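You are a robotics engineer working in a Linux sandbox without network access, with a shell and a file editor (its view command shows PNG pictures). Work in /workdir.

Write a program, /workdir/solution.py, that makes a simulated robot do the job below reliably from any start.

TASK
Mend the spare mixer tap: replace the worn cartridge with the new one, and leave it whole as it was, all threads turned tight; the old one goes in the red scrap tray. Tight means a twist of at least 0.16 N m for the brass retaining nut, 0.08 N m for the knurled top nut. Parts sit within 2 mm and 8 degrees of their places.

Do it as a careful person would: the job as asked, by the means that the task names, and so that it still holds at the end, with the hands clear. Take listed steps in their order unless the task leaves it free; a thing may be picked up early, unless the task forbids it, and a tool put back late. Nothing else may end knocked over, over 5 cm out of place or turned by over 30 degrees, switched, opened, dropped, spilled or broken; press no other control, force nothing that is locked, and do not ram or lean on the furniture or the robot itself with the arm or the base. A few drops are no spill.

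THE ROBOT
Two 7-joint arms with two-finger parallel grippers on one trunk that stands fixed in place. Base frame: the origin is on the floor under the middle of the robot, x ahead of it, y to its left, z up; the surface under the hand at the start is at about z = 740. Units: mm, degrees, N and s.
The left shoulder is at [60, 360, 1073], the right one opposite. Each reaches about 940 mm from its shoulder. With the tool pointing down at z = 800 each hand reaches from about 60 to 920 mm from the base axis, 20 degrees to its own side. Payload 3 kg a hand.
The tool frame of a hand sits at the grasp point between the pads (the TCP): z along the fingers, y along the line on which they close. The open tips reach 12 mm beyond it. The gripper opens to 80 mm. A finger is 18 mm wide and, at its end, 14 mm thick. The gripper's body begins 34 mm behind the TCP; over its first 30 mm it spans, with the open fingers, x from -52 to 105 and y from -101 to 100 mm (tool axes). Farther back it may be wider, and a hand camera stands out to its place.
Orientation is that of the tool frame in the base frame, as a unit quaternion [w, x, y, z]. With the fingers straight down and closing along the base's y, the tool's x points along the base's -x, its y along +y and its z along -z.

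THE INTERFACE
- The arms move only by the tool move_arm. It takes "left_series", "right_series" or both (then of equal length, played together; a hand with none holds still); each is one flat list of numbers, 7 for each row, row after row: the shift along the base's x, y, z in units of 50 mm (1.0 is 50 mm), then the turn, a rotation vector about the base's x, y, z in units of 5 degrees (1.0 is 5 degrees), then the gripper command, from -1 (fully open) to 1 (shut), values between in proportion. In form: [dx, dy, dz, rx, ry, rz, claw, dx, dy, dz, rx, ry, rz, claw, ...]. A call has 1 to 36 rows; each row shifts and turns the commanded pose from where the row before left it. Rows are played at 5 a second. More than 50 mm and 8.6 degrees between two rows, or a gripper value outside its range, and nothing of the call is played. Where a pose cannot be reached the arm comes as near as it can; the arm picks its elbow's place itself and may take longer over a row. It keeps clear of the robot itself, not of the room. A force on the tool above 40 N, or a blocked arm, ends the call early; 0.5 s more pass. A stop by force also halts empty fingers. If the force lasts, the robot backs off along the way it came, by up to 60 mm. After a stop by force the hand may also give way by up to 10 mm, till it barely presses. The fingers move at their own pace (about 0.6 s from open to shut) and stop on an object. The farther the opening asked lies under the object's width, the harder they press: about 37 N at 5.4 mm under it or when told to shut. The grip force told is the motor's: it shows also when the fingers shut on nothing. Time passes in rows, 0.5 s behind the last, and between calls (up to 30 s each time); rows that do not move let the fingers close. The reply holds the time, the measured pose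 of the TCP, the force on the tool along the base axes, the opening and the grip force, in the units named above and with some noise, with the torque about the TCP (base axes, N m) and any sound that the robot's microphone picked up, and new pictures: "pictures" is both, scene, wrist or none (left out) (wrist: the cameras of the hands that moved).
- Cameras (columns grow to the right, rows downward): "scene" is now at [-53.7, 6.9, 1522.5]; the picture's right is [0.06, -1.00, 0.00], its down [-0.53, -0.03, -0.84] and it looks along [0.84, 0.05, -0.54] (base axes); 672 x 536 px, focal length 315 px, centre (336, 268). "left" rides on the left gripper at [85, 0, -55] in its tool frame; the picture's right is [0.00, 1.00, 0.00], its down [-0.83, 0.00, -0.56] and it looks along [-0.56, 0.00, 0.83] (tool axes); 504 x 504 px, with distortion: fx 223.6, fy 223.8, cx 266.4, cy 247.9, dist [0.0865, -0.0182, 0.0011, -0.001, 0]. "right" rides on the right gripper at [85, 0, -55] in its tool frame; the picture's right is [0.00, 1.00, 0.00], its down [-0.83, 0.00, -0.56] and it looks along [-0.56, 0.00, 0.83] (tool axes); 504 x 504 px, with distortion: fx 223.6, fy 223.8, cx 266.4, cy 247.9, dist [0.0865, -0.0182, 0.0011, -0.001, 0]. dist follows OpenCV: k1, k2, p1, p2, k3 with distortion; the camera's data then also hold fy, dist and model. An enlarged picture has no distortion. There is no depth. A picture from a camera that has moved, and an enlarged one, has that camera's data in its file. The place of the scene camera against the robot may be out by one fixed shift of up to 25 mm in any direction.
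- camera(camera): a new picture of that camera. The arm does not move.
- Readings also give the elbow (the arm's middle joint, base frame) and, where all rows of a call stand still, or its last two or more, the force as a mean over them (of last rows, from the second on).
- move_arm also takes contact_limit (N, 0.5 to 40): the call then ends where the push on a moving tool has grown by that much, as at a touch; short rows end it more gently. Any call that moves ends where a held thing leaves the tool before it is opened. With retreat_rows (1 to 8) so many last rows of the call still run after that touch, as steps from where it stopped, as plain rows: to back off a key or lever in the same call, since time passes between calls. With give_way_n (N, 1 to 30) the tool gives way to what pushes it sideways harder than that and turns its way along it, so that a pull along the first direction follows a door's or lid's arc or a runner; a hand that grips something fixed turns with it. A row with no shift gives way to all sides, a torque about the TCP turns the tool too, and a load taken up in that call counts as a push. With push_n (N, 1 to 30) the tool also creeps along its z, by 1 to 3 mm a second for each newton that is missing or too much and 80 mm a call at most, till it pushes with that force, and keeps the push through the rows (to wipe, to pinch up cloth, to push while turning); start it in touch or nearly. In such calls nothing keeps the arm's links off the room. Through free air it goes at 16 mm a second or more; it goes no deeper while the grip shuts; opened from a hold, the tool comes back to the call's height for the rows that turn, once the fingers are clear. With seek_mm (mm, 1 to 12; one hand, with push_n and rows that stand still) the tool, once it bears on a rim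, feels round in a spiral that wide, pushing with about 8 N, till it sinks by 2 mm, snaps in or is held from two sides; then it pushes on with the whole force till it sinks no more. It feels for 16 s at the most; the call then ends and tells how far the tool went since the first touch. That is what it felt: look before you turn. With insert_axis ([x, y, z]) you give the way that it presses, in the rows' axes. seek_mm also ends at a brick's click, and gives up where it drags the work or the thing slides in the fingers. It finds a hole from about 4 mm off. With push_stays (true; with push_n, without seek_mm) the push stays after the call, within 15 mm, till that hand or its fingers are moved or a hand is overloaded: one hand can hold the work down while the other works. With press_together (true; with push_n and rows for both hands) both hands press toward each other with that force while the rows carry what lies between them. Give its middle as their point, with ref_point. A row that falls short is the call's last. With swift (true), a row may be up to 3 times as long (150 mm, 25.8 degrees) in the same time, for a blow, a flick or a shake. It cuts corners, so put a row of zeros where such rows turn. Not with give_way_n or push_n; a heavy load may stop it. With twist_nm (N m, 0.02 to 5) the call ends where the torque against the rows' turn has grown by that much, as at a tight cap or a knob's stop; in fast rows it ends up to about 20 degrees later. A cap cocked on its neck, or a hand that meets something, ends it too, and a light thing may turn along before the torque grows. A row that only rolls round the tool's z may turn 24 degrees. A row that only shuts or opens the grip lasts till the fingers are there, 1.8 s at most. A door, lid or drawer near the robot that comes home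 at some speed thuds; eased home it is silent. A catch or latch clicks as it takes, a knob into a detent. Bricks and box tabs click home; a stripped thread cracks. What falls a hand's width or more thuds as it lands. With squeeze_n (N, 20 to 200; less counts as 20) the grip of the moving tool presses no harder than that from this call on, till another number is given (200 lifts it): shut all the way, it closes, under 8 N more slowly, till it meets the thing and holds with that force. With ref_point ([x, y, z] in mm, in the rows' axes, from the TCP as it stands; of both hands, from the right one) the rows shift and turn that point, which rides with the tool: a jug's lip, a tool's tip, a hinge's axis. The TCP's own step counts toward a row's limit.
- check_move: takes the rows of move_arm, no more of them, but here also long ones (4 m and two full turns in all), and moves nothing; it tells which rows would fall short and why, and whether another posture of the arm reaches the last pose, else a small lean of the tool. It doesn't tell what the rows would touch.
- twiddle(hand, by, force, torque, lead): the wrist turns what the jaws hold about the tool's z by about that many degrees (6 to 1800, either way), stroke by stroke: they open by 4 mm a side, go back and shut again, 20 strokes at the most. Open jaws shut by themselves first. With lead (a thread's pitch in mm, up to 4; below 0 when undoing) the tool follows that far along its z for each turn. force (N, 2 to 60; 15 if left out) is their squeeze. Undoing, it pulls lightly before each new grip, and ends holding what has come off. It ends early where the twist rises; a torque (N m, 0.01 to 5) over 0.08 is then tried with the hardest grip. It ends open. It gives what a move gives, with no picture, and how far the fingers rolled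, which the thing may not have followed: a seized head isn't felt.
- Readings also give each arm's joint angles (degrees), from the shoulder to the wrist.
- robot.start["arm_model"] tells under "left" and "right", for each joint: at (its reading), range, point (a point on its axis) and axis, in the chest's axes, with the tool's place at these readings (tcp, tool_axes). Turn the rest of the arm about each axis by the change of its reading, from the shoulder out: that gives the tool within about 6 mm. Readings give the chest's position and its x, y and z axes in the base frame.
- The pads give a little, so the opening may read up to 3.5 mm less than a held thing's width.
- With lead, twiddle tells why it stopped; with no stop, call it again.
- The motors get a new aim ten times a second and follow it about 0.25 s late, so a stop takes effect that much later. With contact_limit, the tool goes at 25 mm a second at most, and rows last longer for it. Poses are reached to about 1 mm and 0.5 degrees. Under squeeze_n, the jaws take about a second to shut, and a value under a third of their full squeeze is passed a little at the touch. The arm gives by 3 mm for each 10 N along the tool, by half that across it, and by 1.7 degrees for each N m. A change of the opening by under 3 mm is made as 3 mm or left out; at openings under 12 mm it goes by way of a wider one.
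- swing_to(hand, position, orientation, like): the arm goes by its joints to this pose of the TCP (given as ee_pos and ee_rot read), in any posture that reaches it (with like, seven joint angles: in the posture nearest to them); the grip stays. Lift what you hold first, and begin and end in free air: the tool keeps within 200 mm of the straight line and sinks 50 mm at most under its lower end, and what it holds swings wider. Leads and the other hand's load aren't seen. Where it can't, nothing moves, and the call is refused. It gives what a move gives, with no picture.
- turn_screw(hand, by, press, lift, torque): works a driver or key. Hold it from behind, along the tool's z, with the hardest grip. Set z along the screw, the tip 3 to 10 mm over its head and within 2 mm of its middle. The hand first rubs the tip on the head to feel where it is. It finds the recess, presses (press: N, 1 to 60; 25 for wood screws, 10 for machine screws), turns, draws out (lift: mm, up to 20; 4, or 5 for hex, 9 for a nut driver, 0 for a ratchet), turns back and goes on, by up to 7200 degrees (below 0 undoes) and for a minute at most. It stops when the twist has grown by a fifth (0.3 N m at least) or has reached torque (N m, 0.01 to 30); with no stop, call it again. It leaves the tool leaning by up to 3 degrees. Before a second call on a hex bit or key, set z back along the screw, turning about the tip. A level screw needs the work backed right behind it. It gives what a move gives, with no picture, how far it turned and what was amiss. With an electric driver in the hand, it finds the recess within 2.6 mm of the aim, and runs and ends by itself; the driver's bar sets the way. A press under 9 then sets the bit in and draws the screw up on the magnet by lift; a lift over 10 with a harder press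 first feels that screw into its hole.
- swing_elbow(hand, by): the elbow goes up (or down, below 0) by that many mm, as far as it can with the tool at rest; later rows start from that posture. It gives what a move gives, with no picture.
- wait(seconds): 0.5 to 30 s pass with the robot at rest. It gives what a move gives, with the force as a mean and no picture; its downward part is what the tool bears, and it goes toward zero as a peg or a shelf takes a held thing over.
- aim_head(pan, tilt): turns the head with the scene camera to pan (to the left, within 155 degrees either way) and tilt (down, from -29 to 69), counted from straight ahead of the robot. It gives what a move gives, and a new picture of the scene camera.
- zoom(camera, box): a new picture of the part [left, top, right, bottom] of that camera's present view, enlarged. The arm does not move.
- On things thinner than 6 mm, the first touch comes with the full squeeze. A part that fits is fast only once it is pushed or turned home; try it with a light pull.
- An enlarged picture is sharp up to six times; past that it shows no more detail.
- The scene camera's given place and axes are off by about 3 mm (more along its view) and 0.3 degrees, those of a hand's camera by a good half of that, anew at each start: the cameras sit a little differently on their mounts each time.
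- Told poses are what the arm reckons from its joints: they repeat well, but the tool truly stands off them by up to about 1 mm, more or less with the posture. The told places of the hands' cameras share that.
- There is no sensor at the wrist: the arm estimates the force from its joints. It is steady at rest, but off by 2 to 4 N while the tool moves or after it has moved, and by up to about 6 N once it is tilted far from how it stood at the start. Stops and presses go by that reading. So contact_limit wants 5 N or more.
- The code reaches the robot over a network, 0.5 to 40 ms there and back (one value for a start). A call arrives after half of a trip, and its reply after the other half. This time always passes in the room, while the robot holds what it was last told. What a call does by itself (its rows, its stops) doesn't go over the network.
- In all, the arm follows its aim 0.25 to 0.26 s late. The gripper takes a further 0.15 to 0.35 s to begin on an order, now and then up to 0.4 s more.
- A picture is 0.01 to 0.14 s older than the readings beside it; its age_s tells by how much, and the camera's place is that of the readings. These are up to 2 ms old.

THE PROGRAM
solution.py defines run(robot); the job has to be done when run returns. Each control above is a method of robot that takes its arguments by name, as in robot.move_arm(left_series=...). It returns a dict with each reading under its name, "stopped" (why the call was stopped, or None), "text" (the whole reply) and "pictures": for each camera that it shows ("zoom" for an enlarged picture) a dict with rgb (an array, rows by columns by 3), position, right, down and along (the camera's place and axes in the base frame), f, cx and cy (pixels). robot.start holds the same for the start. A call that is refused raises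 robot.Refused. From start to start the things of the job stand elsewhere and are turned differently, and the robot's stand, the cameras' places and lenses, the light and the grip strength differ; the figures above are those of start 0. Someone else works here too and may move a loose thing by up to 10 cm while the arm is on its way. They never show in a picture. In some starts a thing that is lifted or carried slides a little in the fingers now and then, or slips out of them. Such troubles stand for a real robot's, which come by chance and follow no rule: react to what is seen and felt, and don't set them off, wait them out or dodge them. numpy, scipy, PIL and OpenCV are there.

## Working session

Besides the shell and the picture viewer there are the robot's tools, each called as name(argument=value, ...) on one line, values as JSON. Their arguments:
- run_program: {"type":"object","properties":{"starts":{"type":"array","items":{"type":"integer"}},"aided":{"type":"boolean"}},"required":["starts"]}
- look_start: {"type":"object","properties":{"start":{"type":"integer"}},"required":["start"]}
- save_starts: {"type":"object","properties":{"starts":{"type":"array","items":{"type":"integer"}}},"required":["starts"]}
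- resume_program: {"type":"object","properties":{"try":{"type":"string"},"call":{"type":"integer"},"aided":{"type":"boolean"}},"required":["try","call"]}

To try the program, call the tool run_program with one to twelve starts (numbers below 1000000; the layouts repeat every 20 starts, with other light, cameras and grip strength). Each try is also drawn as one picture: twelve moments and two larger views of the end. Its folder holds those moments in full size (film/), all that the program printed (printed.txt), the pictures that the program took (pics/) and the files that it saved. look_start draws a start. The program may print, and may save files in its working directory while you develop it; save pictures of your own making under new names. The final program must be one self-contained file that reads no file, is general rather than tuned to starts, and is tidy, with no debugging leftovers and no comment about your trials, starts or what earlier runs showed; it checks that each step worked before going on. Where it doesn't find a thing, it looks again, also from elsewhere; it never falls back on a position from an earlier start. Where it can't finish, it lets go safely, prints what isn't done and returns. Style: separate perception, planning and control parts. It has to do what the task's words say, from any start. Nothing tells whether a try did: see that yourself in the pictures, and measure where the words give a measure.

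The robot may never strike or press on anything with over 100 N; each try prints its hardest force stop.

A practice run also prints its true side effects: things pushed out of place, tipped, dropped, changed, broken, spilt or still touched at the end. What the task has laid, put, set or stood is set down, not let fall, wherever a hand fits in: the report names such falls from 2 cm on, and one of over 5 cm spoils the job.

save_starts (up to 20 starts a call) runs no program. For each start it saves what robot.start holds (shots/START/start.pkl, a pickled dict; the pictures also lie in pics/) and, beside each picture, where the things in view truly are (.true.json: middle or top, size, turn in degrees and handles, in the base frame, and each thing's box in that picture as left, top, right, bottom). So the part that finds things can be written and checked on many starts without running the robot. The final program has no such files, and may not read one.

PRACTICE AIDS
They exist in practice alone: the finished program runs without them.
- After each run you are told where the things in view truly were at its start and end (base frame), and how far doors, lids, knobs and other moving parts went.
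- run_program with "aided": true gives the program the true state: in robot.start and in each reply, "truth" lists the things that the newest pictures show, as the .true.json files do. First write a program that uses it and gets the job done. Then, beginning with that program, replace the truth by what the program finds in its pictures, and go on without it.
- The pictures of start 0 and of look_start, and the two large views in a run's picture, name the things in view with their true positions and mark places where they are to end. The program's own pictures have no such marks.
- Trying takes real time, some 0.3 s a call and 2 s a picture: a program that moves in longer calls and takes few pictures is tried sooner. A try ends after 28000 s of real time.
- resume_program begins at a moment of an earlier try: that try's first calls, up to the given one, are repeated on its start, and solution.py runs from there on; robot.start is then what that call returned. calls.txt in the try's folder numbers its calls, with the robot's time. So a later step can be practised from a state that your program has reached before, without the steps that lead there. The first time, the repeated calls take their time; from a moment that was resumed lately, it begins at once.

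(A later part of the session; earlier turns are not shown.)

```bash
cd /workdir && cat src/60_plan.py src/70_arm.py src/80_job.py
```

```text
# ======================================================================== planning

TABLE_GUESS = 740.0
REACH = 770.0        # easy level distance from a shoulder, with the fingers down
FINGER_TIPS = 12.0
OVER_TAP = 204.0     # height of the TCP over the tap's foot at which every held part clears the tap
HOVER = 28.0


@dataclass
class Bench:
    """What is known of the things on the table."""
    tap: Pose = None
    tray: Pose = None
    holder: Pose = None
    fitted: dict = field(default_factory=dict)      # part -> pose in the tap's frame, from the bottom up
    loose: dict = field(default_factory=dict)       # part -> pose in the base frame
    overviews: list = field(default_factory=list)

    @property
    def table(self):
        return self.tap.p[2] if self.tap else TABLE_GUESS

    def obstacles(self):
        """Upright cylinders round all things: centre, radius and height of the top."""
        found = [(pose.p, 100, self.table + TRAY_RIM) for pose in (self.tray, self.holder) if pose]
        for part, pose in self.loose.items():
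            points = pose(part.shape.points)
            middle = (points.min(0) + points.max(0)) / 2
            found.append((middle, np.linalg.norm((points - middle)[:, :2], axis=1).max(), points[:, 2].max()))
        if self.tap:
            top = max([TAP_RIM] + [pose.p[2] + part.height for part, pose in self.fitted.items()])
            found += [(self.tap.p, 25, self.table + top), (self.tap.p, 115, self.table + PLATE_TOP),
                      (self.tap(-65 * X), 45, self.table + (top if LEVER in self.fitted else 100))]
        return found


def level_distance(a, b):
    return norm((np.asarray(a) - b)[:2])


def distance_to_path(point, a, b):
    way = (b - a)[:2]
    return level_distance(point, a + (b - a) * np.clip((point - a)[:2] @ way / max(way @ way, 1e-6), 0, 1))


def plan_route(bench, start, goal, hang):
    """Corners of a path that goes up, over and down, for a hand whose load ends `hang` under the TCP."""
    if level_distance(start.p, goal.p) < 30:
        return [goal]
    height = max([bench.table] + [top + hang + 10 for centre, radius, top in bench.obstacles()
                                  if distance_to_path(centre, start.p, goal.p) < radius + 120])
    return [start.at_height(max(height, start.p[2])), goal.at_height(max(height, goal.p[2])), goal]


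def survey_poses(side):
    """Places from which a hand camera overlooks the table; side is 1 for the left arm, -1 for the right."""
    return [fingers_down([x, side * y, z], pitch=pitch) for x, y, z, pitch in
            ((660, 250, 1120, 10), (600, 420, 1100, 15), (700, 180, 1150, 25), (560, 250, 1100, 0))]


def rest_pose(side):
    return fingers_down([420, side * 420, 1050])


def tap_viewpoint(tap, aside=0.0):
    return fingers_down(tap([-15, aside, OVER_TAP]), tap.yaw)


def grip_pose(part, pose, facing):
    """The tool pose that takes a standing part from above, turned as near to `facing` as the part allows."""
    spin = facing - pose.yaw
    spin -= wrap(spin, part.period) if part.period else 0.0
    return pose @ fingers_down(part.grip * Z, spin)


def free_spot(bench, arms):
    """A bare place on the table, in front of the tap, that all of these arms reach."""
    reference = bench.tap(-170 * X)

    def cost(spot):
        crowding = max(radius + 62 - level_distance(centre, spot) for centre, radius, _ in bench.obstacles())
        stretch = max(level_distance(arm.shoulder, spot) for arm in arms)
        return (level_distance(spot, bench.tap.p) + 0.3 * stretch + 30 * max(0, crowding) + 10 * max(0, stretch - REACH + 40)
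                + 1500 * min(clutter(view, spot, reference) for view in bench.overviews if view.shows(reference)))
    return min((bench.tap([x, y, 0]) for x in (-200, -230, -260) for y in steps(330, 15)), key=cost)


def split_turn(total, longest):
    """Wrist strokes that add up to `total`, each a multiple of 60 degrees so that flats are met again."""
    count = int(np.ceil(total / (longest // 60 * 60)))
    return [60 * len(share) for share in np.array_split(range(round(total / 60)), count)]


# ======================================================================== control

FULL_OPENING, FULL_SQUEEZE, LIGHT_SQUEEZE = 80.0, 200, 20
GIVE = 0.3           # mm that the arm yields along the tool for each newton


def line(start, end, step, turn_step=8.0):
    shift, spin = end.p - start.p, rotvec(end.R @ start.R.T)
    count = int(np.ceil(max(norm(shift) / step, norm(spin) / turn_step) - 1e-3))
    return [moved(start, np.r_[shift, spin] * (k + 1) / count) for k in range(count)]


def helix(start, degrees, rise=0.0, step=23.0):
    """Rolls round the tool's axis, anticlockwise as seen from behind the hand if positive."""
    count, back = int(np.ceil(abs(degrees) / step)), -start.R[:, 2]
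    return [moved(start, np.r_[back * rise, back * degrees] * (k + 1) / count) for k in range(count)]


class Arm:
    """One arm. Rows are steps of the commanded pose, so that is tracked beside the readings."""

    def __init__(self, robot, side):
        self.robot, self.side, self.reply = robot, side, robot.start
        model = robot.start["arm_model"][side]
        self.shoulder = robot.start["chest position"] + np.array(model["point"][0]) @ robot.start["chest axes"]
        self.sign, self.wrist_range = np.sign(self.shoulder[1]), model["range"][-1]
        self.aim, self.opening, self.at_rest = self.pose, FULL_OPENING, True
        self.load, self.load_pose = None, None

    def reading(self, name):
        return self.reply[f"{self.side}_{name}"]

    @property
    def pose(self):
        return Pose(self.reading("ee_pos"), Rotation.from_quat(np.roll(self.reading("ee_rot"), -1)).as_matrix())

    @property
    def width(self):
        return self.reading("width")

    @property
    def wrist(self):
        return self.reading("joint angles")[-1]

    @property
    def roll_room(self):
        """How far the wrist can still roll anticlockwise and clockwise."""
        return self.wrist_range[1] - 12 - self.wrist, self.wrist - self.wrist_range[0] - 12

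    @property
    def hang(self):
        return max(FINGER_TIPS, self.load_pose(self.load.shape.points)[:, 2].max() if self.load else 0)

    def play(self, plan, **options):
        """Run through poses and jaw openings; tells whether a limit among the options ended that early."""
        for first in range(0, len(plan), 36):
            rows, aim = [], self.aim
            for entry in plan[first:first + 36]:
                goal, self.opening = (entry, self.opening) if isinstance(entry, Pose) else (aim, entry)
                rows += [*(goal.p - aim.p) / 50, *rotvec(goal.R @ aim.R.T) / 5, 1 - 2 * self.opening / FULL_OPENING]
                aim = goal
            self.reply = self.robot.move_arm(**{f"{self.side}_series": [float(x) for x in rows]}, **options)
            stopped = self.reply["stopped"] or "out of reach" * ("out of reach" in self.reply["text"])
            self.aim, self.at_rest = self.pose if stopped else aim, False
            if self.load and (self.width < self.load_width - 6 or "left the tool" in stopped):
                lost, self.load = self.load, None
                raise Trouble(f"the {lost.name} slipped out of the fingers")
            if stopped and "asked" not in stopped:
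                raise Trouble(f"the {self.side} arm was stopped: {stopped}")
            if stopped:
                return True
        return False

    def settle(self):
        """Let the arm come to rest in free air, and bring the tracked aim in line with the reading."""
        if not self.at_rest:
            self.reply, self.at_rest = self.robot.wait(seconds=0.5), True
            error = np.r_[self.pose.p - self.aim.p, rotvec(self.pose.R @ self.aim.R.T)]
            self.aim = moved(self.aim, error * (1.0 if np.abs(error).max() > 1.2 else 0.4))

    def go(self, *corners, opening=None):
        plan, start = [] if opening is None else [opening], self.aim
        for corner in corners:
            plan, start = plan + line(start, corner, 35 if self.load else 48), corner
        self.play(plan)

    def feel(self, goal, limit, step=4.0):
        """Go slowly to the goal; tells whether a push of `limit` stopped the hand on the way."""
        return self.play(line(self.aim, goal, step, turn_step=3.0), contact_limit=limit)

    def roll(self, degrees, rise=0.0, step=23.0, **options):
        return self.play(helix(self.aim, degrees, rise, step), **options)

    def shut_on(self, part, pose, squeeze=FULL_SQUEEZE):
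        self.play([0.0], squeeze_n=squeeze)
        if abs(self.width - part.width) > 2.5:
            raise Trouble(f"the fingers shut to {self.width:.1f} mm, which is not the {part.name}")
        self.load, self.load_pose, self.load_width = part, self.pose.inverse() @ pose, self.width

    def let_go(self, then=()):
        self.load = None
        self.play([min(FULL_OPENING, self.width + 14), *then])

    def regrip(self, degrees, place=None):
        """Open, roll the wrist, and shut again on the same nut."""
        start = self.aim if place is None else Pose(place, self.aim.R)
        self.play([self.load.width + 13, *line(self.aim, start, 10), *helix(start, degrees), 0.0])
        if abs(self.width - self.load.width) > 2.5:
            raise Trouble(f"the fingers did not find the {self.load.name} again")

    def draw_out(self, height, limit):
        """Lift the load straight up, gently at first; tells whether it came."""
        first = self.aim.shifted(min(limit * GIVE + 6, height - self.aim.p[2]) * Z)
        return not self.play(line(self.aim, first, 1.5) + line(first, first.at_height(height), 5), contact_limit=limit)


def unscrew(arm, height):
    """Turn the gripped nut off its thread and lift it to the given height."""
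    nut, angle = arm.load, 0.0
    lead, high = nut.pitch / 360, min(arm.roll_room[0], 90)
    for total in (360 * nut.turns, 360, 360, 360):
        for stroke in split_turn(total, high - angle + arm.roll_room[1]):
            if arm.roll(high - angle, (high - angle) * lead, twist_nm=0.9):
                raise Trouble(f"the {nut.name} does not turn")
            arm.regrip(-stroke)
            angle = high - stroke
        arm.roll(45 - angle, (45 - angle) * lead + 0.5, twist_nm=0.9)
        angle, rest = 45, arm.aim
        if arm.draw_out(height, 10):
            return
        arm.feel(rest, 10)
    raise Trouble(f"the {nut.name} does not come off its thread")


def screw_on(arm, seated):
    """Turn the nut, which rests on its thread, down till it is tight; `seated` is the TCP's place then."""
    nut, turned = arm.load, 0.0
    total, lead = 360 * nut.turns, nut.pitch / 360
    arm.play([arm.aim.shifted(-1.2 * Z)], squeeze_n=LIGHT_SQUEEZE if nut is TOP_NUT else FULL_SQUEEZE)
    free = total - 50
    while turned < total + 500:
        if arm.roll_room[1] < (20 if turned < free else 100):
            arm.regrip(arm.roll_room[0] // 60 * 60, seated + lead * max(0, total - turned) * Z)
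        if turned >= free and nut is TOP_NUT:
            arm.load = None
            arm.reply = arm.robot.twiddle(hand=arm.side, by=500, force=15, torque=0.14, lead=nut.pitch)
            arm.aim = arm.pose
            return
        stroke = min(arm.roll_room[1], free - turned if turned < free else 200)
        sink = min(stroke * lead, max(0, arm.aim.p[2] - seated[2] + 0.5))
        if arm.roll(-stroke, -sink, 23 if turned < free else 8, twist_nm=0.5):
            return
        turned += stroke
    raise Trouble(f"the {nut.name} does not get tight")


# ======================================================================== the job

class Job:
    def __init__(self, robot):
        self.robot = robot
        self.arms = [Arm(robot, side) for side in ("left", "right")]
        self.eyes = {arm: Eye(robot, arm) for arm in self.arms}
        self.worker, self.helper = self.arms
        self.bench = Bench(fitted={part: Pose(part.seat * Z) for part in (WORN, BRASS_NUT, DOME, LEVER, TOP_NUT)})

    def travel(self, arm, goal, opening=None):
        arm.go(*plan_route(self.bench, arm.aim, goal, arm.hang), opening=opening)

    # ---------------------------------------------------------------- looking

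    def survey(self):
        bench, uncalibrated = self.bench, set(self.arms)
        for poses in zip(*(survey_poses(arm.sign) for arm in self.arms)):
            views = {}
            for arm, pose in zip(self.arms, poses):
                arm.go(pose)
                if arm in uncalibrated and self.eyes[arm].calibrate():
                    uncalibrated.remove(arm)
                views[arm] = self.eyes[arm].look(pose.at_height(bench.table).p + 60 * X, 330)
            bench.overviews += views.values()
            if not bench.tap:
                shape = tap_shape(bench.fitted, True)
                fit = best(*(sweep(view, shape, spun(Pose(view.on_level(view.middle, bench.table)), 30, 6), 350, 7,
                                   SHIFTS + [TURN_Z]) for view in views.values()))
                bench.tap = fit.pose if fit.score > LIKELY else None
            for arm, view in views.items():
                bench.tray = bench.tray or self.spot_tray(arm, view)
                bench.holder = bench.holder or self.spot_spare(arm, view)
            if bench.tap and bench.tray and bench.holder and not uncalibrated:
                bench.loose[NEW] = bench.holder
                self.worker, self.helper = sorted(self.arms, key=lambda arm: level_distance(arm.shoulder, bench.tap.p)
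                                                  + level_distance(arm.shoulder, bench.holder.p))
                self.helper.go(rest_pose(self.helper.sign))
                return
        raise Trouble("the tap, the new cartridge or the scrap tray is not to be seen")

    def spot_tray(self, arm, overview):
        for place in patches(overview, is_red, self.bench.table + TRAY_RIM / 2, 9000, 40000):
            guess = Pose(place).at_height(self.bench.table)
            fit = sweep(self.eyes[arm].look(place, 150), TRAY_SHAPE, spun(guess, 90, 4), 40, 4)
            if fit.score > LIKELY:
                return fit.pose

    def spot_spare(self, arm, overview):
        for place in patches(overview, is_blue, self.bench.table + 30, 200, 3500):
            guess = Pose(place).at_height(self.bench.table + HOLDER_FLOOR)
            fit = sweep(self.eyes[arm].look(place, 90), NEW.shape, spun(guess, 90, 15), 30, 2)
            if fit.score > LIKELY:
                return fit.pose

    def find_tap(self):
        """Hover by the tap and measure where it stands; gives the close picture of its top."""
        arm, bench = self.worker, self.bench
        eye, whole = self.eyes[arm], tap_shape(bench.fitted, True)
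        for _ in range(4):
            self.travel(arm, tap_viewpoint(bench.tap, 50 * arm.sign if arm.load else 0), None if arm.load else 66)
            view = eye.look(bench.tap(50 * Z), 115)
            fit = search([view], whole, [bench.tap], [4 * X, 4 * Y, 4 * Z], SHIFTS + [TURN_Z], step=2)
            if fit.score < LIKELY:
                fit = search([view], whole, spun(bench.tap, 4, 2), [15 * X, 15 * Y, 15 * Z], SHIFTS + [TURN_Z], step=3)
            if fit.score < LIKELY:
                fit = sweep(eye.look(bench.tap.p, 300), whole, spun(bench.tap, 40, 4), 130, 5)
            if fit.score < LIKELY:
                continue
            shift, bench.tap = norm(fit.pose.p - bench.tap.p), fit.pose
            if shift < 15:
                view = eye.look(bench.tap(150 * Z), 40)
                fit = search([view], tap_shape(bench.fitted, False), [bench.tap], [2 * X, 2 * Y, 2 * Z], SHIFTS, step=1)
                if fit.score > 0.3:
                    bench.tap = fit.pose
                    return view
        raise Trouble("the tap is not to be seen")

    def inspect(self, part):
        """Measure the topmost part on the tap."""
        bench = self.bench
        view = self.find_tap()
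        others = {other: pose for other, pose in bench.fitted.items() if other is not part}
        view.blocker.join(tap_shape(others, False), bench.tap)
        guess = bench.tap @ bench.fitted[part]
        fit = fit_part(view, part, guess)
        if part is LEVER:
            fit = best(fit, fit_part(view, part, Pose(guess.p, bench.tap.R @ turn(Y, -5))))
        if fit.score < LIKELY:
            raise Trouble(f"the {part.name} is not to be seen on the tap")
        bench.fitted[part] = bench.tap.inverse() @ fit.pose
        return fit.pose

    def find_loose(self, arm, part):
        bench, eye = self.bench, self.eyes[arm]
        for _ in range(4):
            known = bench.loose[part]
            self.travel(arm, grip_pose(part, upright(known.p, known.yaw), bench.tap.yaw).at_height(known.p[2] + part.height + HOVER + 4), 66)
            fit = fit_part(eye.look(known(part.middle), max(part.width, part.height) / 2 + 18), part, known, span=9)
            if fit.score > LIKELY:
                bench.loose[part] = fit.pose
                return fit.pose
            self.travel(arm, fingers_down(known.p + [-20, 0, 190], bench.tap.yaw))
            poses = spun(known, part.period / 2, 4 if part is LEVER else 10)
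            fit = sweep(eye.look(known.p, 170), part.shape, poses, 130, 2.6)
            if fit.score > LIKELY:
                bench.loose[part] = fit.pose
        raise Trouble(f"the {part.name} is not to be seen")

    def find_tray(self, arm):
        bench = self.bench
        for _ in range(3):
            self.travel(arm, fingers_down(bench.tray.p + [-70, 0, 210]))
            tray = self.spot_tray(arm, self.eyes[arm].look(bench.tray.p, 260))
            if tray:
                bench.tray = tray
                return tray
        raise Trouble("the scrap tray is not to be seen")

    def check_load(self, arm):
        pose = self.eyes[arm].held_pose()
        if pose is None:
            raise Trouble(f"the {arm.load.name} is not to be seen in the fingers")
        arm.load_pose = pose

    # ---------------------------------------------------------------- handling

    def grasp(self, arm, part, pose, squeeze=FULL_SQUEEZE):
        grip = grip_pose(part, pose, self.bench.tap.yaw)
        arm.go(grip @ Pose(-(part.height - part.grip + FINGER_TIPS + 8) * Z))
        arm.settle()
        if arm.feel(grip, 10) and norm(arm.pose.p - grip.p) > 2:
            raise Trouble(f"the fingers met something on the way to the {part.name}")
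        arm.shut_on(part, pose, squeeze)

    def pick_up(self, arm, part):
        self.grasp(arm, part, self.find_loose(arm, part))
        if not arm.draw_out(arm.aim.p[2] + 22, 15):
            raise Trouble(f"the {part.name} is stuck")
        del self.bench.loose[part]

    def set_down(self, arm, place):
        part = arm.load
        self.travel(arm, fingers_down(place + (arm.hang + HOVER) * Z, self.bench.tap.yaw))
        self.check_load(arm)
        rest = upright(place, (arm.pose @ arm.load_pose).yaw)
        goal = rest @ arm.load_pose.inverse()
        if arm.feel(goal.shifted(2.5 * Z), 10, 5) or not arm.feel(goal.shifted(-5 * Z), 6, 0.8):
            raise Trouble(f"the {part.name} did not come to stand where it should")
        self.bench.loose[part] = rest
        arm.let_go()
        arm.go(arm.aim.shifted((part.height - part.grip + HOVER) * Z))

    def take_off(self, part):
        arm, bench = self.worker, self.bench
        self.grasp(arm, part, self.inspect(part))
        if part.pitch:
            unscrew(arm, bench.table + OVER_TAP)
        elif not arm.draw_out(bench.table + OVER_TAP, 21):
            raise Trouble(f"the {part.name} does not come off")
        del bench.fitted[part]

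    def put_on(self, part):
        arm, bench = self.worker, self.bench
        self.find_tap()
        self.check_load(arm)
        spin = (bench.tap.inverse() @ arm.pose @ arm.load_pose).yaw
        seat = upright(part.seat * Z, spin - wrap(spin, part.period) if part.period else spin)
        goal = bench.tap @ seat @ arm.load_pose.inverse()
        arm.go(goal.at_height(arm.aim.p[2]))
        arm.settle()
        wrist, thread = arm.wrist, part.pitch * part.turns
        arm.feel(goal.shifted((thread + 4) * Z), 12, 3)
        if part.pitch:
            arm.feel(goal.shifted(-2 * Z), 6, 0.8)
            if arm.pose.p[2] - goal.p[2] > thread + 2:
                raise Trouble(f"the {part.name} does not go on")
            screw_on(arm, bench.tap((part.seat + part.grip) * Z))
        else:
            force = 12 if part is LEVER else 30
            arm.feel(goal.shifted(-(force * GIVE + 5) * Z), force, 1.0)
        bench.fitted[part] = seat
        arm.let_go()
        arm.go(arm.aim.at_height(bench.table + OVER_TAP))
        arm.roll(wrist - arm.wrist)
        self.inspect(part)
        if abs(bench.fitted[part].p[2] - part.seat) > 1.5:
            raise Trouble(f"the {part.name} is not home")

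    def scrap(self):
        arm, bench = self.worker, self.bench
        if level_distance(arm.shoulder, bench.tray.p) > REACH:
            self.set_down(arm, free_spot(bench, self.arms))
            self.travel(arm, fingers_down(bench.holder.p + [-100, 0, OVER_TAP], bench.tap.yaw))
            arm = self.helper
            self.pick_up(arm, WORN)
        self.set_down(arm, self.find_tray(arm)(TRAY_FLOOR * Z))
        if arm is self.helper:
            self.travel(arm, rest_pose(arm.sign))

    def run(self):
        self.survey()
        for part in (TOP_NUT, LEVER, DOME, BRASS_NUT):
            self.take_off(part)
            self.set_down(self.worker, free_spot(self.bench, [self.worker]))
        self.take_off(WORN)
        self.scrap()
        for part in (NEW, BRASS_NUT, DOME, LEVER, TOP_NUT):
            self.pick_up(self.worker, part)
            self.put_on(part)
        self.travel(self.worker, rest_pose(self.worker.sign))


def run(robot):
    Job(robot).run()
```

```bash
cd /workdir && cat build.sh lg.sh dev/wrap.py dev/tape.py dev/core.py dev/tune.py mont.py
```

```text
#!/bin/bash
# build.sh [final | dev [extra.py] ]
cd /workdir
if [ "$1" = final ]; then cat src/*.py > solution.py; else cat src/*.py dev/wrap.py $2 > solution.py; fi
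python3 -m py_compile solution.py && python3 -c "import solution" && wc -l solution.py
#!/bin/bash
# lg.sh run from to : compact log between call numbers
awk -v a=${2:-0} -v b=${3:-9999} '/^  [0-9]+ /{n=$1} /^Traceback/{exit} n>=a&&n<=b' /workdir/runs/$1/log.txt | grep -v ' wait ' | sed -E "s/stopped in row ([0-9]+) \([a-z]+ hand\): the force on the tool changed.{0,60}/STOPF \1/; s/stopped in row ([0-9]+) \([a-z]+ hand\): the torque grew.{0,70}/STOPT \1/; s/contact_limit/cl/; s/[{}']//g; s/ +/ /g; s/ move / /; s/\([0-9]+ guesses 0\.[0-9]s\)//; s/\[ /[/g" | cut -c1-${W:-230}

# ---- development wrapper
import pickle, time, traceback, os
np.set_printoptions(precision=2, suppress=True, linewidth=200)
_LOG=None; _REPLAY=None; _HOOK=None
def L(*a):
    print(*a,file=_LOG); _LOG.flush()
def PS(p): return 'None' if p is None else f'{p.p} yaw {p.yaw:.1f} tilt {min(p.tilt,180-p.tilt):.1f}'
class _Robot:
    def __init__(s,r):
        s.r=r; s.Refused=r.Refused; s.n=0; s.tape=[]; s.old=[]; s.start=r.start
        if _REPLAY:
            d,n=_REPLAY; T=pickle.load(open(f'/workdir/runs/{d}/tape.pkl','rb')); s.start=T[0]; s.old=T[1:n+1]
        s.tape.append(s.start)
    def __getattr__(s,name):
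        def f(**k):
            if s.old:
                nm,kk,r=s.old.pop(0); assert nm==name,(s.n,nm,name)
                if name=='zoom':
                    z=dict(r['pictures']['zoom']); z['rgb']=cv2.imdecode(z['rgb'],1); r=dict(r,pictures={'zoom':z})
            else: r=getattr(s.r,name)(**k)
            s.n+=1
            if name=='zoom':
                z=dict(r['pictures']['zoom']); z['rgb']=cv2.imencode('.png',np.asarray(z['rgb'],np.uint8))[1]; s.tape.append((name,k,dict(r,pictures={'zoom':z})))
                View.count=s.n; View.truth=r.get('truth')
                return r
            s.tape.append((name,k,r))
            if name=='check_move': L(s.n,name,r['text'][:200]); return r
            sides=[x for x in('left','right') if x+'_series' in k or k.get('hand')==x] or s.sides; s.sides=sides
            for h in sides:
                q=Pose(r[h+'_ee_pos'],Rotation.from_quat(np.roll(r[h+'_ee_rot'],-1)).as_matrix())
                extra=[l[:110] for l in r['text'].split('\n') if not l.startswith(('left_','right_','clock','chest','head pan','left joints','right joints','stops so'))]
                L(f'  {s.n} {name[:4]} {h[0]} n{len(k.get(h+"_series",[]))//7}',{a:b for a,b in k.items() if 'series' not in a and a!='seconds'} or '','t',r['clock'],PS(q),'q7',r[h+'_joint angles'][-1],'F',r[h+'_ft_force'],'Tz',r[h+'_torque'][2],'w',r[h+'_width'],'g',r[h+'_grip_force'],extra or '')
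            return r
        return f
_vi=View.__init__
def _init(s,*a):
    _vi(s,*a); s.n=View.count
View.__init__=_init
_k=[0]
def _draw(view,shape,pose,text):
    im=view.rgb.copy(); p,t=view.outline(shape,pose)
    if len(p):
        P=pose(p); uv=view.project(P); d,w=view.nearest_edges(uv,view.normals(P,t@pose.R.T),2)
        for (u,v),ww in zip(uv,w): cv2.circle(im,(int(round(u)),int(round(v))),1,(0,255,0) if ww>.3 else (255,0,0),-1)
    cv2.putText(im,text,(4,498),0,.5,(0,255,255),1); _k[0]+=1
    cv2.imwrite(f'o{view.n:03d}_{_k[0]:03d}.jpg',im[...,::-1])
_search=search
def search(views,shape,guesses,*a,**k):
    import sys
    t=time.process_time(); f=_search(views,shape,guesses,*a,**k); who=sys._getframe(1).f_code.co_name+'<'+sys._getframe(2).f_code.co_name
    L(f'    #{views[0].n} {who} score {f.score:.2f}',PS(f.pose),f'({len(guesses)} guesses {time.process_time()-t:.1f}s)')
    _draw(views[0],shape,f.pose,f'{who} {f.score:.2f}'); return f
def _trace(cls,name):
    fn=getattr(cls,name)
    def g(s,*a,**k):
        tag=name+' '+' '.join(getattr(x,'name',getattr(x,'side','')) for x in a)
        if name not in('check_load','find_tap','inspect','find_loose'): L('>',tag)
        if _HOOK: _HOOK(s,name,a)
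        try: r=fn(s,*a,**k)
        except Trouble as e: L('!',tag,e); raise
        if name=='check_load': L('   = held',a[0].load.name,a[0].load_pose.p,rotvec(turn(Y,180)@a[0].load_pose.R))
        if name=='inspect' and a[0] in s.bench.fitted: L('   = seat',a[0].name,PS(s.bench.fitted[a[0]]))
        return r
    setattr(cls,name,g)
for _n,_f in list(vars(Job).items()):
    if callable(_f) and _n not in('__init__','travel','run'): _trace(Job,_n)
_run=run
def run(robot):
    global _LOG
    _LOG=open('log.txt','w'); r=_Robot(robot)
    try: _run(r)
    except Exception: e=traceback.format_exc(); L(e); print(e[-300:])
    finally: pickle.dump(r.tape,open('tape.pkl','wb'))
"""views of a recorded run, with the calibrated mounts"""
from tune import *
import pickle
class FakeArm(Arm):
    def __init__(s,side,reply): s.side=side; s.reply=reply; s.load=None
def views(run):
    T=pickle.load(open(f'/workdir/runs/{run}/tape.pkl','rb')); last=T[0]; V={}; mount={}
    for h in('left','right'):
        l=T[0]['pictures'][h]; mount[h]=FakeArm(h,T[0]).pose.inverse()@Pose(l['position'],np.array([l[a] for a in('right','down','along')]).T)
    for n,(name,k,r) in enumerate(T[1:],1):
        if name!='zoom':
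            if 'clock' in r: last=r
            continue
        h=k['camera']; a=FakeArm(h,last); z=dict(r['pictures']['zoom']); z['rgb']=cv2.imdecode(z['rgb'],1)
        v=View(z,a.pose@mount[h],Shape()); v.hand=a.pose; v.w=a.width; v.side=h; v.truth={t['name']:t for t in r.get('truth') or []}; v.n=n; V[n]=v
    for h in mount:
        vs=[v for v in V.values() if v.side==h]
        f=search(vs[:2],pads_shape(vs[0].w),[vs[0].hand],[7*X,7*Y,7*Z],SHIFTS,.8); m=f.pose.inverse()@vs[0].camera
        for v in vs: v.camera=v.hand@m; v.blocker=Shape().join(gripper_shape(v.w),v.hand)
    return V
import glob,sys
sys.path.insert(0,'/workdir'); sys.path.insert(0,'/workdir/dev')
for f in sorted(glob.glob('/workdir/src/*.py')): exec(compile(open(f).read(),f,'exec'))
from data import *
from mont import mont
np.set_printoptions(precision=2, suppress=True, linewidth=160)
def draw(view,items,scale=1,text=''):
    im=cv2.resize(view.rgb,None,fx=scale,fy=scale,interpolation=cv2.INTER_CUBIC).copy()
    for shape,pose in items:
        p,t=view.outline(shape,pose)
        if not len(p): continue
        P=pose(p); uv=view.project(P); d,w=view.nearest_edges(uv,view.normals(P,t@pose.R.T),2)
        for (u,v),ww in zip((uv+.5)*scale-.5,w):
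            cv2.circle(im,(int(round(u)),int(round(v))),1,(0,255,0) if ww>.3 else (255,0,0),-1)
    cv2.putText(im,text,(4,16),0,.5,(0,255,255),1)
    return im
from core import *
import core, builtins
from scipy.optimize import least_squares
class Tape:
    mode=None; log=[]; i=0
def taped(fn):
    def g(*a,**k):
        if Tape.mode=='play':
            Tape.i+=1; return Tape.log[Tape.i-1]
        r=fn(*a,**k)
        if Tape.mode=='rec': Tape.log.append(r)
        return r
    return g
core.round=taped(builtins.round); Shape.hides=taped(Shape.hides); View.shows=taped(View.shows)
def tune(scene,P,sig,windows=(12,8,5,3,3),show=True):
    """scene(P) -> list of (view, shape, pose); P dict of params; sig: prior sd per param (default 3)"""
    names=list(P); x0=np.array([P[n] for n in names],float); x=x0.copy()
    sd=np.array([sig.get(n,3.) for n in names])
    def proj(x):
        out=[]
        for v,s,pose in scene(dict(zip(names,x))):
            p,t=v.outline(s,pose); W=pose(p); out.append((v,v.project(W),W,t@pose.R.T))
        return out
    for w in windows:
        Tape.mode='rec'; Tape.log=[]; base=proj(x); Tape.mode=None
        N=[v.normals(W,T) for v,uv,W,T in base]
        DW=[v.nearest_edges(uv,n,w) if len(uv) else (np.zeros(0),np.zeros(0)) for (v,uv,W,T),n in zip(base,N)]
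        d=np.concatenate([a for a,b in DW]); wt=np.concatenate([b for a,b in DW]); N=np.vstack(N); uv0=np.vstack([b[1] for b in base])
        J=[]
        for k in range(len(x)):
            y=x.copy(); y[k]+=.02; Tape.mode='play'; Tape.i=0; uv=np.vstack([b[1] for b in proj(y)]); Tape.mode=None
            J.append(((uv-uv0)*N).sum(1)/.02)
        J=np.array(J).T; ww=wt/(1+(2.5*d/w)**2)*0.1
        x=x+np.linalg.solve(J.T@(J*ww[:,None])+np.diag(1/sd**2),J.T@(d*ww)-(x-x0)/sd**2)
    R=dict(zip(names,x))
    if show: print({k:builtins.round(float(v),2) for k,v in R.items()}, 'rms',np.sqrt((wt*d*d).sum()/wt.sum()).round(2),'inl',(wt*(abs(d)<1.5)).mean().round(2))
    return R
def showscene(items,out='/workdir/tmp/m.png',cols=4,scale=1,w=None):
    mont([draw(v,[(s,p)],scale) for v,s,p in items],out,cols,w)
def toolpose(v,mount=None):
    mount=mount or Pose([85.3,0.1,-54.45],np.array([[0,1,0],[-.827,0,-.5622],[-.5622,0,.827]]).T)
    return v.camera@mount.inverse()
import sys
from PIL import Image, ImageDraw
def mont(files, out, cols=3, w=None, labels=True):
    ims=[Image.open(f).convert('RGB') if isinstance(f,str) else Image.fromarray(f) for f in files]
    if w: ims=[i.resize((w,int(i.height*w/i.width)),Image.LANCZOS) for i in ims]
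    W=max(i.width for i in ims);H=max(i.height for i in ims)
    rows=(len(ims)+cols-1)//cols
    M=Image.new('RGB',(W*cols,H*rows))
    for k,i in enumerate(ims):
        M.paste(i,((k%cols)*W,(k//cols)*H))
        if labels and isinstance(files[k],str): ImageDraw.Draw(M).text(((k%cols)*W+3,(k//cols)*H+3),'/'.join(files[k].split('/')[-3:]),fill=(255,255,0))
    M.save(out)
if __name__=='__main__':
    mont(sys.argv[4:],sys.argv[1],int(sys.argv[2]),int(sys.argv[3]) or None)
```

```bash
cd /workdir && W=200 ./lg.sh 016_start1 100
```

```text
 102 l n1 t 182.9 [734. 178.3 922.7] yaw 6.7 tilt 0.1 q7 22.4 F [-2.2, 0.5, 0.4] Tz -0.05 w 66.5 g 0.0 
 104 l n12 cl: 10 t 186.9 [733.9 178.6 875.8] yaw 6.7 tilt 0.1 q7 22.5 F [-0.7, -0.7, 1.7] Tz 0.11 w 66.5 g 0.0 
 105 l n1 squeeze_n: 200 t 188.2 [733.9 178.5 875.8] yaw 6.7 tilt 0.1 q7 22.5 F [-0.3, -1.2, 1.2] Tz 0.12 w 24.9 g 33.2 
 106 l n19 cl: 21 t 192.5 [733.8 178.4 938.6] yaw 6.7 tilt 0.1 q7 22.4 F [0.0, -0.1, -2.0] Tz -0.04 w 24.9 g 33.5 
> scrap 
> set_down left 
 107 l n14 t 196.4 [565.3 -98.6 814. ] yaw 6.7 tilt 0.1 q7 52.5 F [-2.0, 0.8, 0.2] Tz 0.13 w 24.9 g 33.5 
 #109 held_pose<check_load score 0.72 [565.51 -98.44 759.26] yaw 7.3 tilt 0.5 
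 = held worn cartridge [-0.21 -0.07 54.94] [-0.11 -0.48 0.62]
 110 l n5 cl: 10 t 199.1 [565.4 -98.7 792.2] yaw 6.7 tilt 0.6 q7 52.3 F [-1.2, -0.7, 0.7] Tz 0.09 w 24.9 g 32.7 
 111 l n10 cl: 6 t 201.1 [565.6 -98.8 790. ] yaw 6.7 tilt 0.6 q7 52.3 F [0.2, -0.3, 2.7] Tz -0.01 w 24.9 g 32.7 [STOPF 7
 112 l n1 t 202.2 [565.6 -98.8 790. ] yaw 6.7 tilt 0.6 q7 52.3 F [0.5, -0.3, 2.4] Tz -0.01 w 38.9 g 0.0 
 113 l n2 t 203.2 [564.9 -98.3 844. ] yaw 6.7 tilt 0.6 q7 52.0 F [-1.2, 0.5, -0.2] Tz 0.09 w 38.9 g 0.1 
 114 l n13 t 206.3 [604.4 432.2 943. ] yaw 6.3 tilt 0.4 q7 -2.8 F [-0.7, -1.1, 0.4] Tz -0.03 w 38.9 g 0.1 
> pick_up right worn cartridge
 115 r n10 t 209.2 [564.5 -100.2 848.2] yaw 7.1 tilt 0.2 q7 24.1 F [-0.1, 0.5, 0.3] Tz 0.06 w 66.0 g 0.1 
 #117 fit_part<find_loose score 0.74 [565.16 -99.24 734.11] yaw 6.4 tilt 0.0 
> grasp right worn cartridge 
 118 r n1 t 211.1 [565.9 -98.8 835.8] yaw 6.5 tilt 0.2 q7 24.5 F [0.5, -1.8, 0.6] Tz 0.01 w 66.0 g 0.0 
 120 r n12 cl: 10 t 215.1 [566. -98.9 789.2] yaw 6.4 tilt 0.3 q7 25.4 F [1.3, 0.4, 0.4] Tz 0.08 w 66.0 g 0.0 
 121 r n1 squeeze_n: 200 t 216.6 [566.1 -98.9 789.4] yaw 6.5 tilt 0.2 q7 25.6 F [1.2, 0.7, 0.7] Tz -0.03 w 24.9 g 32.3 
 122 r n10 cl: 15 t 219.2 [566.2 -98.7 811.4] yaw 6.5 tilt 0.2 q7 25.2 F [1.9, 0.5, -2.0] Tz -0.13 w 24.9 g 32.8 
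> find_tray right
 123 r n6 t 220.9 [681.6 -113.1 944.1] yaw 0.2 tilt 0.1 q7 23.4 F [2.0, 0.3, 0.0] Tz -0.03 w 24.9 g 33.3 
> spot_tray right 
 #126 sweep<spot_tray score 0.80 [751.06 -114.2 734.52] yaw -80.7 tilt 0.0 
> set_down right 
 127 r n6 t 223.9 [750.8 -113.6 817.6] yaw 6.9 tilt 0.2 q7 15.3 F [0.0, 1.1, -0.4] Tz -0.09 w 24.9 g 32.5 
 #129 held_pose<check_load score 0.70 [749.71 -113.69 763.43] yaw 7.0 tilt 0.2 
 = held worn cartridge [1.09 0.04 54.37] [0.02 -0.3 0.12]
 130 r n5 cl: 10 t 226.6 [752.9 -113.7 794.7] yaw 6.9 tilt 0.2 q7 15.3 F [0.6, 2.1, 0.8] Tz 0.12 w 24.9 g 33.3 
 131 r n10 cl: 6 t 228.8 [753.1 -113.2 793.2] yaw 6.9 tilt 0.2 q7 15.3 F [0.8, 1.6, 0.7] Tz 0.07 w 24.9 g 32.9 [STOPF 8
 132 r n1 t 229.8 [753. -113.2 793.1] yaw 6.9 tilt 0.2 q7 15.3 F [0.9, 1.7, 0.7] Tz 0.07 w 38.9 g 0.1 
 133 r n2 t 230.7 [752.1 -113.4 847.5] yaw 6.9 tilt 0.3 q7 15.1 F [1.8, 0.9, -0.7] Tz 0.03 w 38.9 g 0.0 
 134 r n11 t 233.4 [419.6 -420.3 1049.4] yaw 0.2 tilt 0.4 q7 -7.1 F [0.6, 1.3, -0.7] Tz 0.02 w 38.9 g 0.0 
> pick_up left new cartridge
 135 l n12 t 236.8 [703.7 432.2 852.6] yaw 86.8 tilt 0.2 q7 72.0 F [0.0, -1.3, 1.2] Tz 0.01 w 65.9 g 0.0 
 #137 fit_part<find_loose score 0.71 [702.6 431.85 739.7 ] yaw 92.5 tilt 0.0 
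> grasp left new cartridge 
 138 l n1 t 238.7 [702.9 431.6 841.4] yaw 92.3 tilt 0.2 q7 76.9 F [-0.6, -0.2, 1.7] Tz 0.05 w 65.9 g 0.1 
 140 l n12 cl: 10 t 242.7 [702.7 432. 794.8] yaw 92.6 tilt 0.2 q7 76.2 F [-1.1, -0.5, 2.0] Tz -0.1 w 65.9 g 0.0 
 141 l n1 squeeze_n: 200 t 243.8 [702.6 431.9 794.5] yaw 92.6 tilt 0.2 q7 76.2 F [-1.3, -0.6, 1.9] Tz -0.1 w 24.9 g 32.6 
 142 l n10 cl: 15 t 246.3 [702.5 431.8 816.2] yaw 92.6 tilt 0.2 q7 76.6 F [-0.8, -0.1, 1.0] Tz 0.0 w 24.9 g 33.1 
> put_on new cartridge
 143 l n15 t 249.9 [713.6 226.1 937.2] yaw 6.8 tilt 0.4 q7 17.7 F [-1.9, 1.1, -0.2] Tz -0.03 w 24.9 g 32.6 
 #145 find_tap<g score 0.83 [734.1 178.27 734.94] yaw 6.6 tilt 0.0 
 #146 find_tap<g score 0.93 [734.22 178.16 734.81] yaw 6.6 tilt 0.0 
 #147 held_pose<check_load score 0.79 [713.97 225.43 882.9 ] yaw 7.3 tilt 0.9 
 = held new cartridge [-0.35 0.02 54.61] [-0. -0.76 0.49]
 148 l n2 t 252.2 [734.4 177.7 937.7] yaw 6.0 tilt 0.7 q7 21.1 F [-1.6, 0.5, 0.1] Tz 0.08 w 24.9 g 33.2 
 150 l n20 cl: 12 t 257.4 [735.5 177.9 894.7] yaw 6.0 tilt 0.6 q7 21.1 F [-0.4, -0.3, 1.5] Tz -0.02 w 24.9 g 33.0 [STOPF 18
 151 l n33 cl: 30 t 264.6 [735.5 178.4 878.5] yaw 6.0 tilt 1.0 q7 20.6 F [0.3, 0.3, 2.2] Tz 0.1 w 24.9 g 33.1 [STOPF 33
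 152 l n1 t 265.8 [734.6 178.3 877.6] yaw 6.0 tilt 1.0 q7 20.7 F [-0.5, -1.4, 1.8] Tz 0.06 w 38.9 g 0.0 
 153 l n2 t 266.7 [734.3 178.3 937.9] yaw 6.0 tilt 1.0 q7 20.7 F [-1.4, -0.1, -1.0] Tz -0.05 w 38.9 g 0.1 
 154 l n1 t 267.4 [734.4 178.2 938. ] yaw 6.5 tilt 1.0 q7 21.2 F [-0.2, 0.4, 0.6] Tz -0.07 w 38.9 g 0.1 
 155 l n2 t 268.8 [718.3 176.2 938.3] yaw 6.7 tilt 0.3 q7 22.2 F [-1.0, 1.0, 0.0] Tz 0.0 w 65.9 g 0.0 
 #157 find_tap<g score 0.66 [733.73 178.22 735.11] yaw 6.8 tilt 0.0 
 #158 find_tap<g score 0.59 [734. 178.26 734.86] yaw 6.8 tilt 0.0 
 #158 fit_part<inspect score 0.83 [734.62 178.1 824.94] yaw 6.1 tilt 0.0 
 = seat new cartridge [-0.17 -0.4 89.71] yaw -0.0 tilt 1.2
! put_on new cartridge the new cartridge is not home
```

```bash
cd /workdir && ls runs/016_start1 | tr '\n' ' '; nproc; free -g; df -h /workdir | tail -1
```

```text
calls.txt film film.png log.txt o003_001.jpg o005_003.jpg o008_002.jpg o010_004.jpg o011_005.jpg o012_006.jpg o016_007.jpg o017_008.jpg o017_009.jpg o036_010.jpg o043_011.jpg o044_012.jpg o044_013.jpg o044_014.jpg o052_015.jpg o059_016.jpg o060_017.jpg o060_018.jpg o068_019.jpg o075_020.jpg o076_021.jpg o076_022.jpg o093_023.jpg o100_024.jpg o101_025.jpg o101_026.jpg o109_027.jpg o117_028.jpg o126_029.jpg o129_030.jpg o137_031.jpg o145_032.jpg o146_033.jpg o147_034.jpg o157_035.jpg o158_036.jpg o158_037.jpg pics printed.txt solution.py tape.pkl 2
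               total        used        free      shared  buff/cache   available
Mem:               3           0           3           0           0           3
Swap:              0           0           0
/dev/vda        252G  1.7G   80G   3% /
```

```bash
cd /workdir && R=runs/016_start1; ls $R/pics | tr '\n' ' ' | cut -c1-600; python3 mont.py tmp/m.png 3 504 $R/o011_005.jpg $R/o137_031.jpg $R/o147_034.jpg $R/o158_037.jpg $R/o101_026.jpg $R/o109_027.jpg; grep -n "sweep" $R/log.txt
```

```text
000_left.json 000_left.png 000_right.json 000_right.png 000_scene.json 000_scene.png 003_zoom.json 003_zoom.png 004_zoom.json 004_zoom.png 005_zoom.json 005_zoom.png 009_zoom.json 009_zoom.png 010_zoom.json 010_zoom.png 011_zoom.json 011_zoom.png 012_zoom.json 012_zoom.png 013_zoom.json 013_zoom.png 018_zoom.json 018_zoom.png 019_zoom.json 019_zoom.png 045_zoom.json 045_zoom.png 053_zoom.json 053_zoom.png 054_zoom.json 054_zoom.png 064_zoom.json 064_zoom.png 073_zoom.json 073_zoom.png 074_zoom.json 074_zoom.png 084_zoom.json 084_zoom.png 093_zoom.json 093_zoom.png 094_zoom.json 094_zoom.png 11
8:    #5 sweep<<genexpr> score 0.62 [734.77 178.61 734.35] yaw 6.7 tilt 0.0 (44 guesses 1.2s)
9:    #10 sweep<<genexpr> score 0.18 [793.16  22.05 738.92] yaw -8.6 tilt 0.0 (44 guesses 1.1s)
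12:    #11 sweep<spot_spare score 0.67 [704.56 432.03 739.35] yaw 87.2 tilt 0.0 (13 guesses 0.2s)
14:    #12 sweep<spot_tray score 0.86 [ 750.88 -113.95  734.35] yaw -80.9 tilt 0.0 (47 guesses 0.1s)
163:    #126 sweep<spot_tray score 0.80 [ 751.06 -114.2   734.52] yaw -80.7 tilt 0.0 (47 guesses 0.2s)
```

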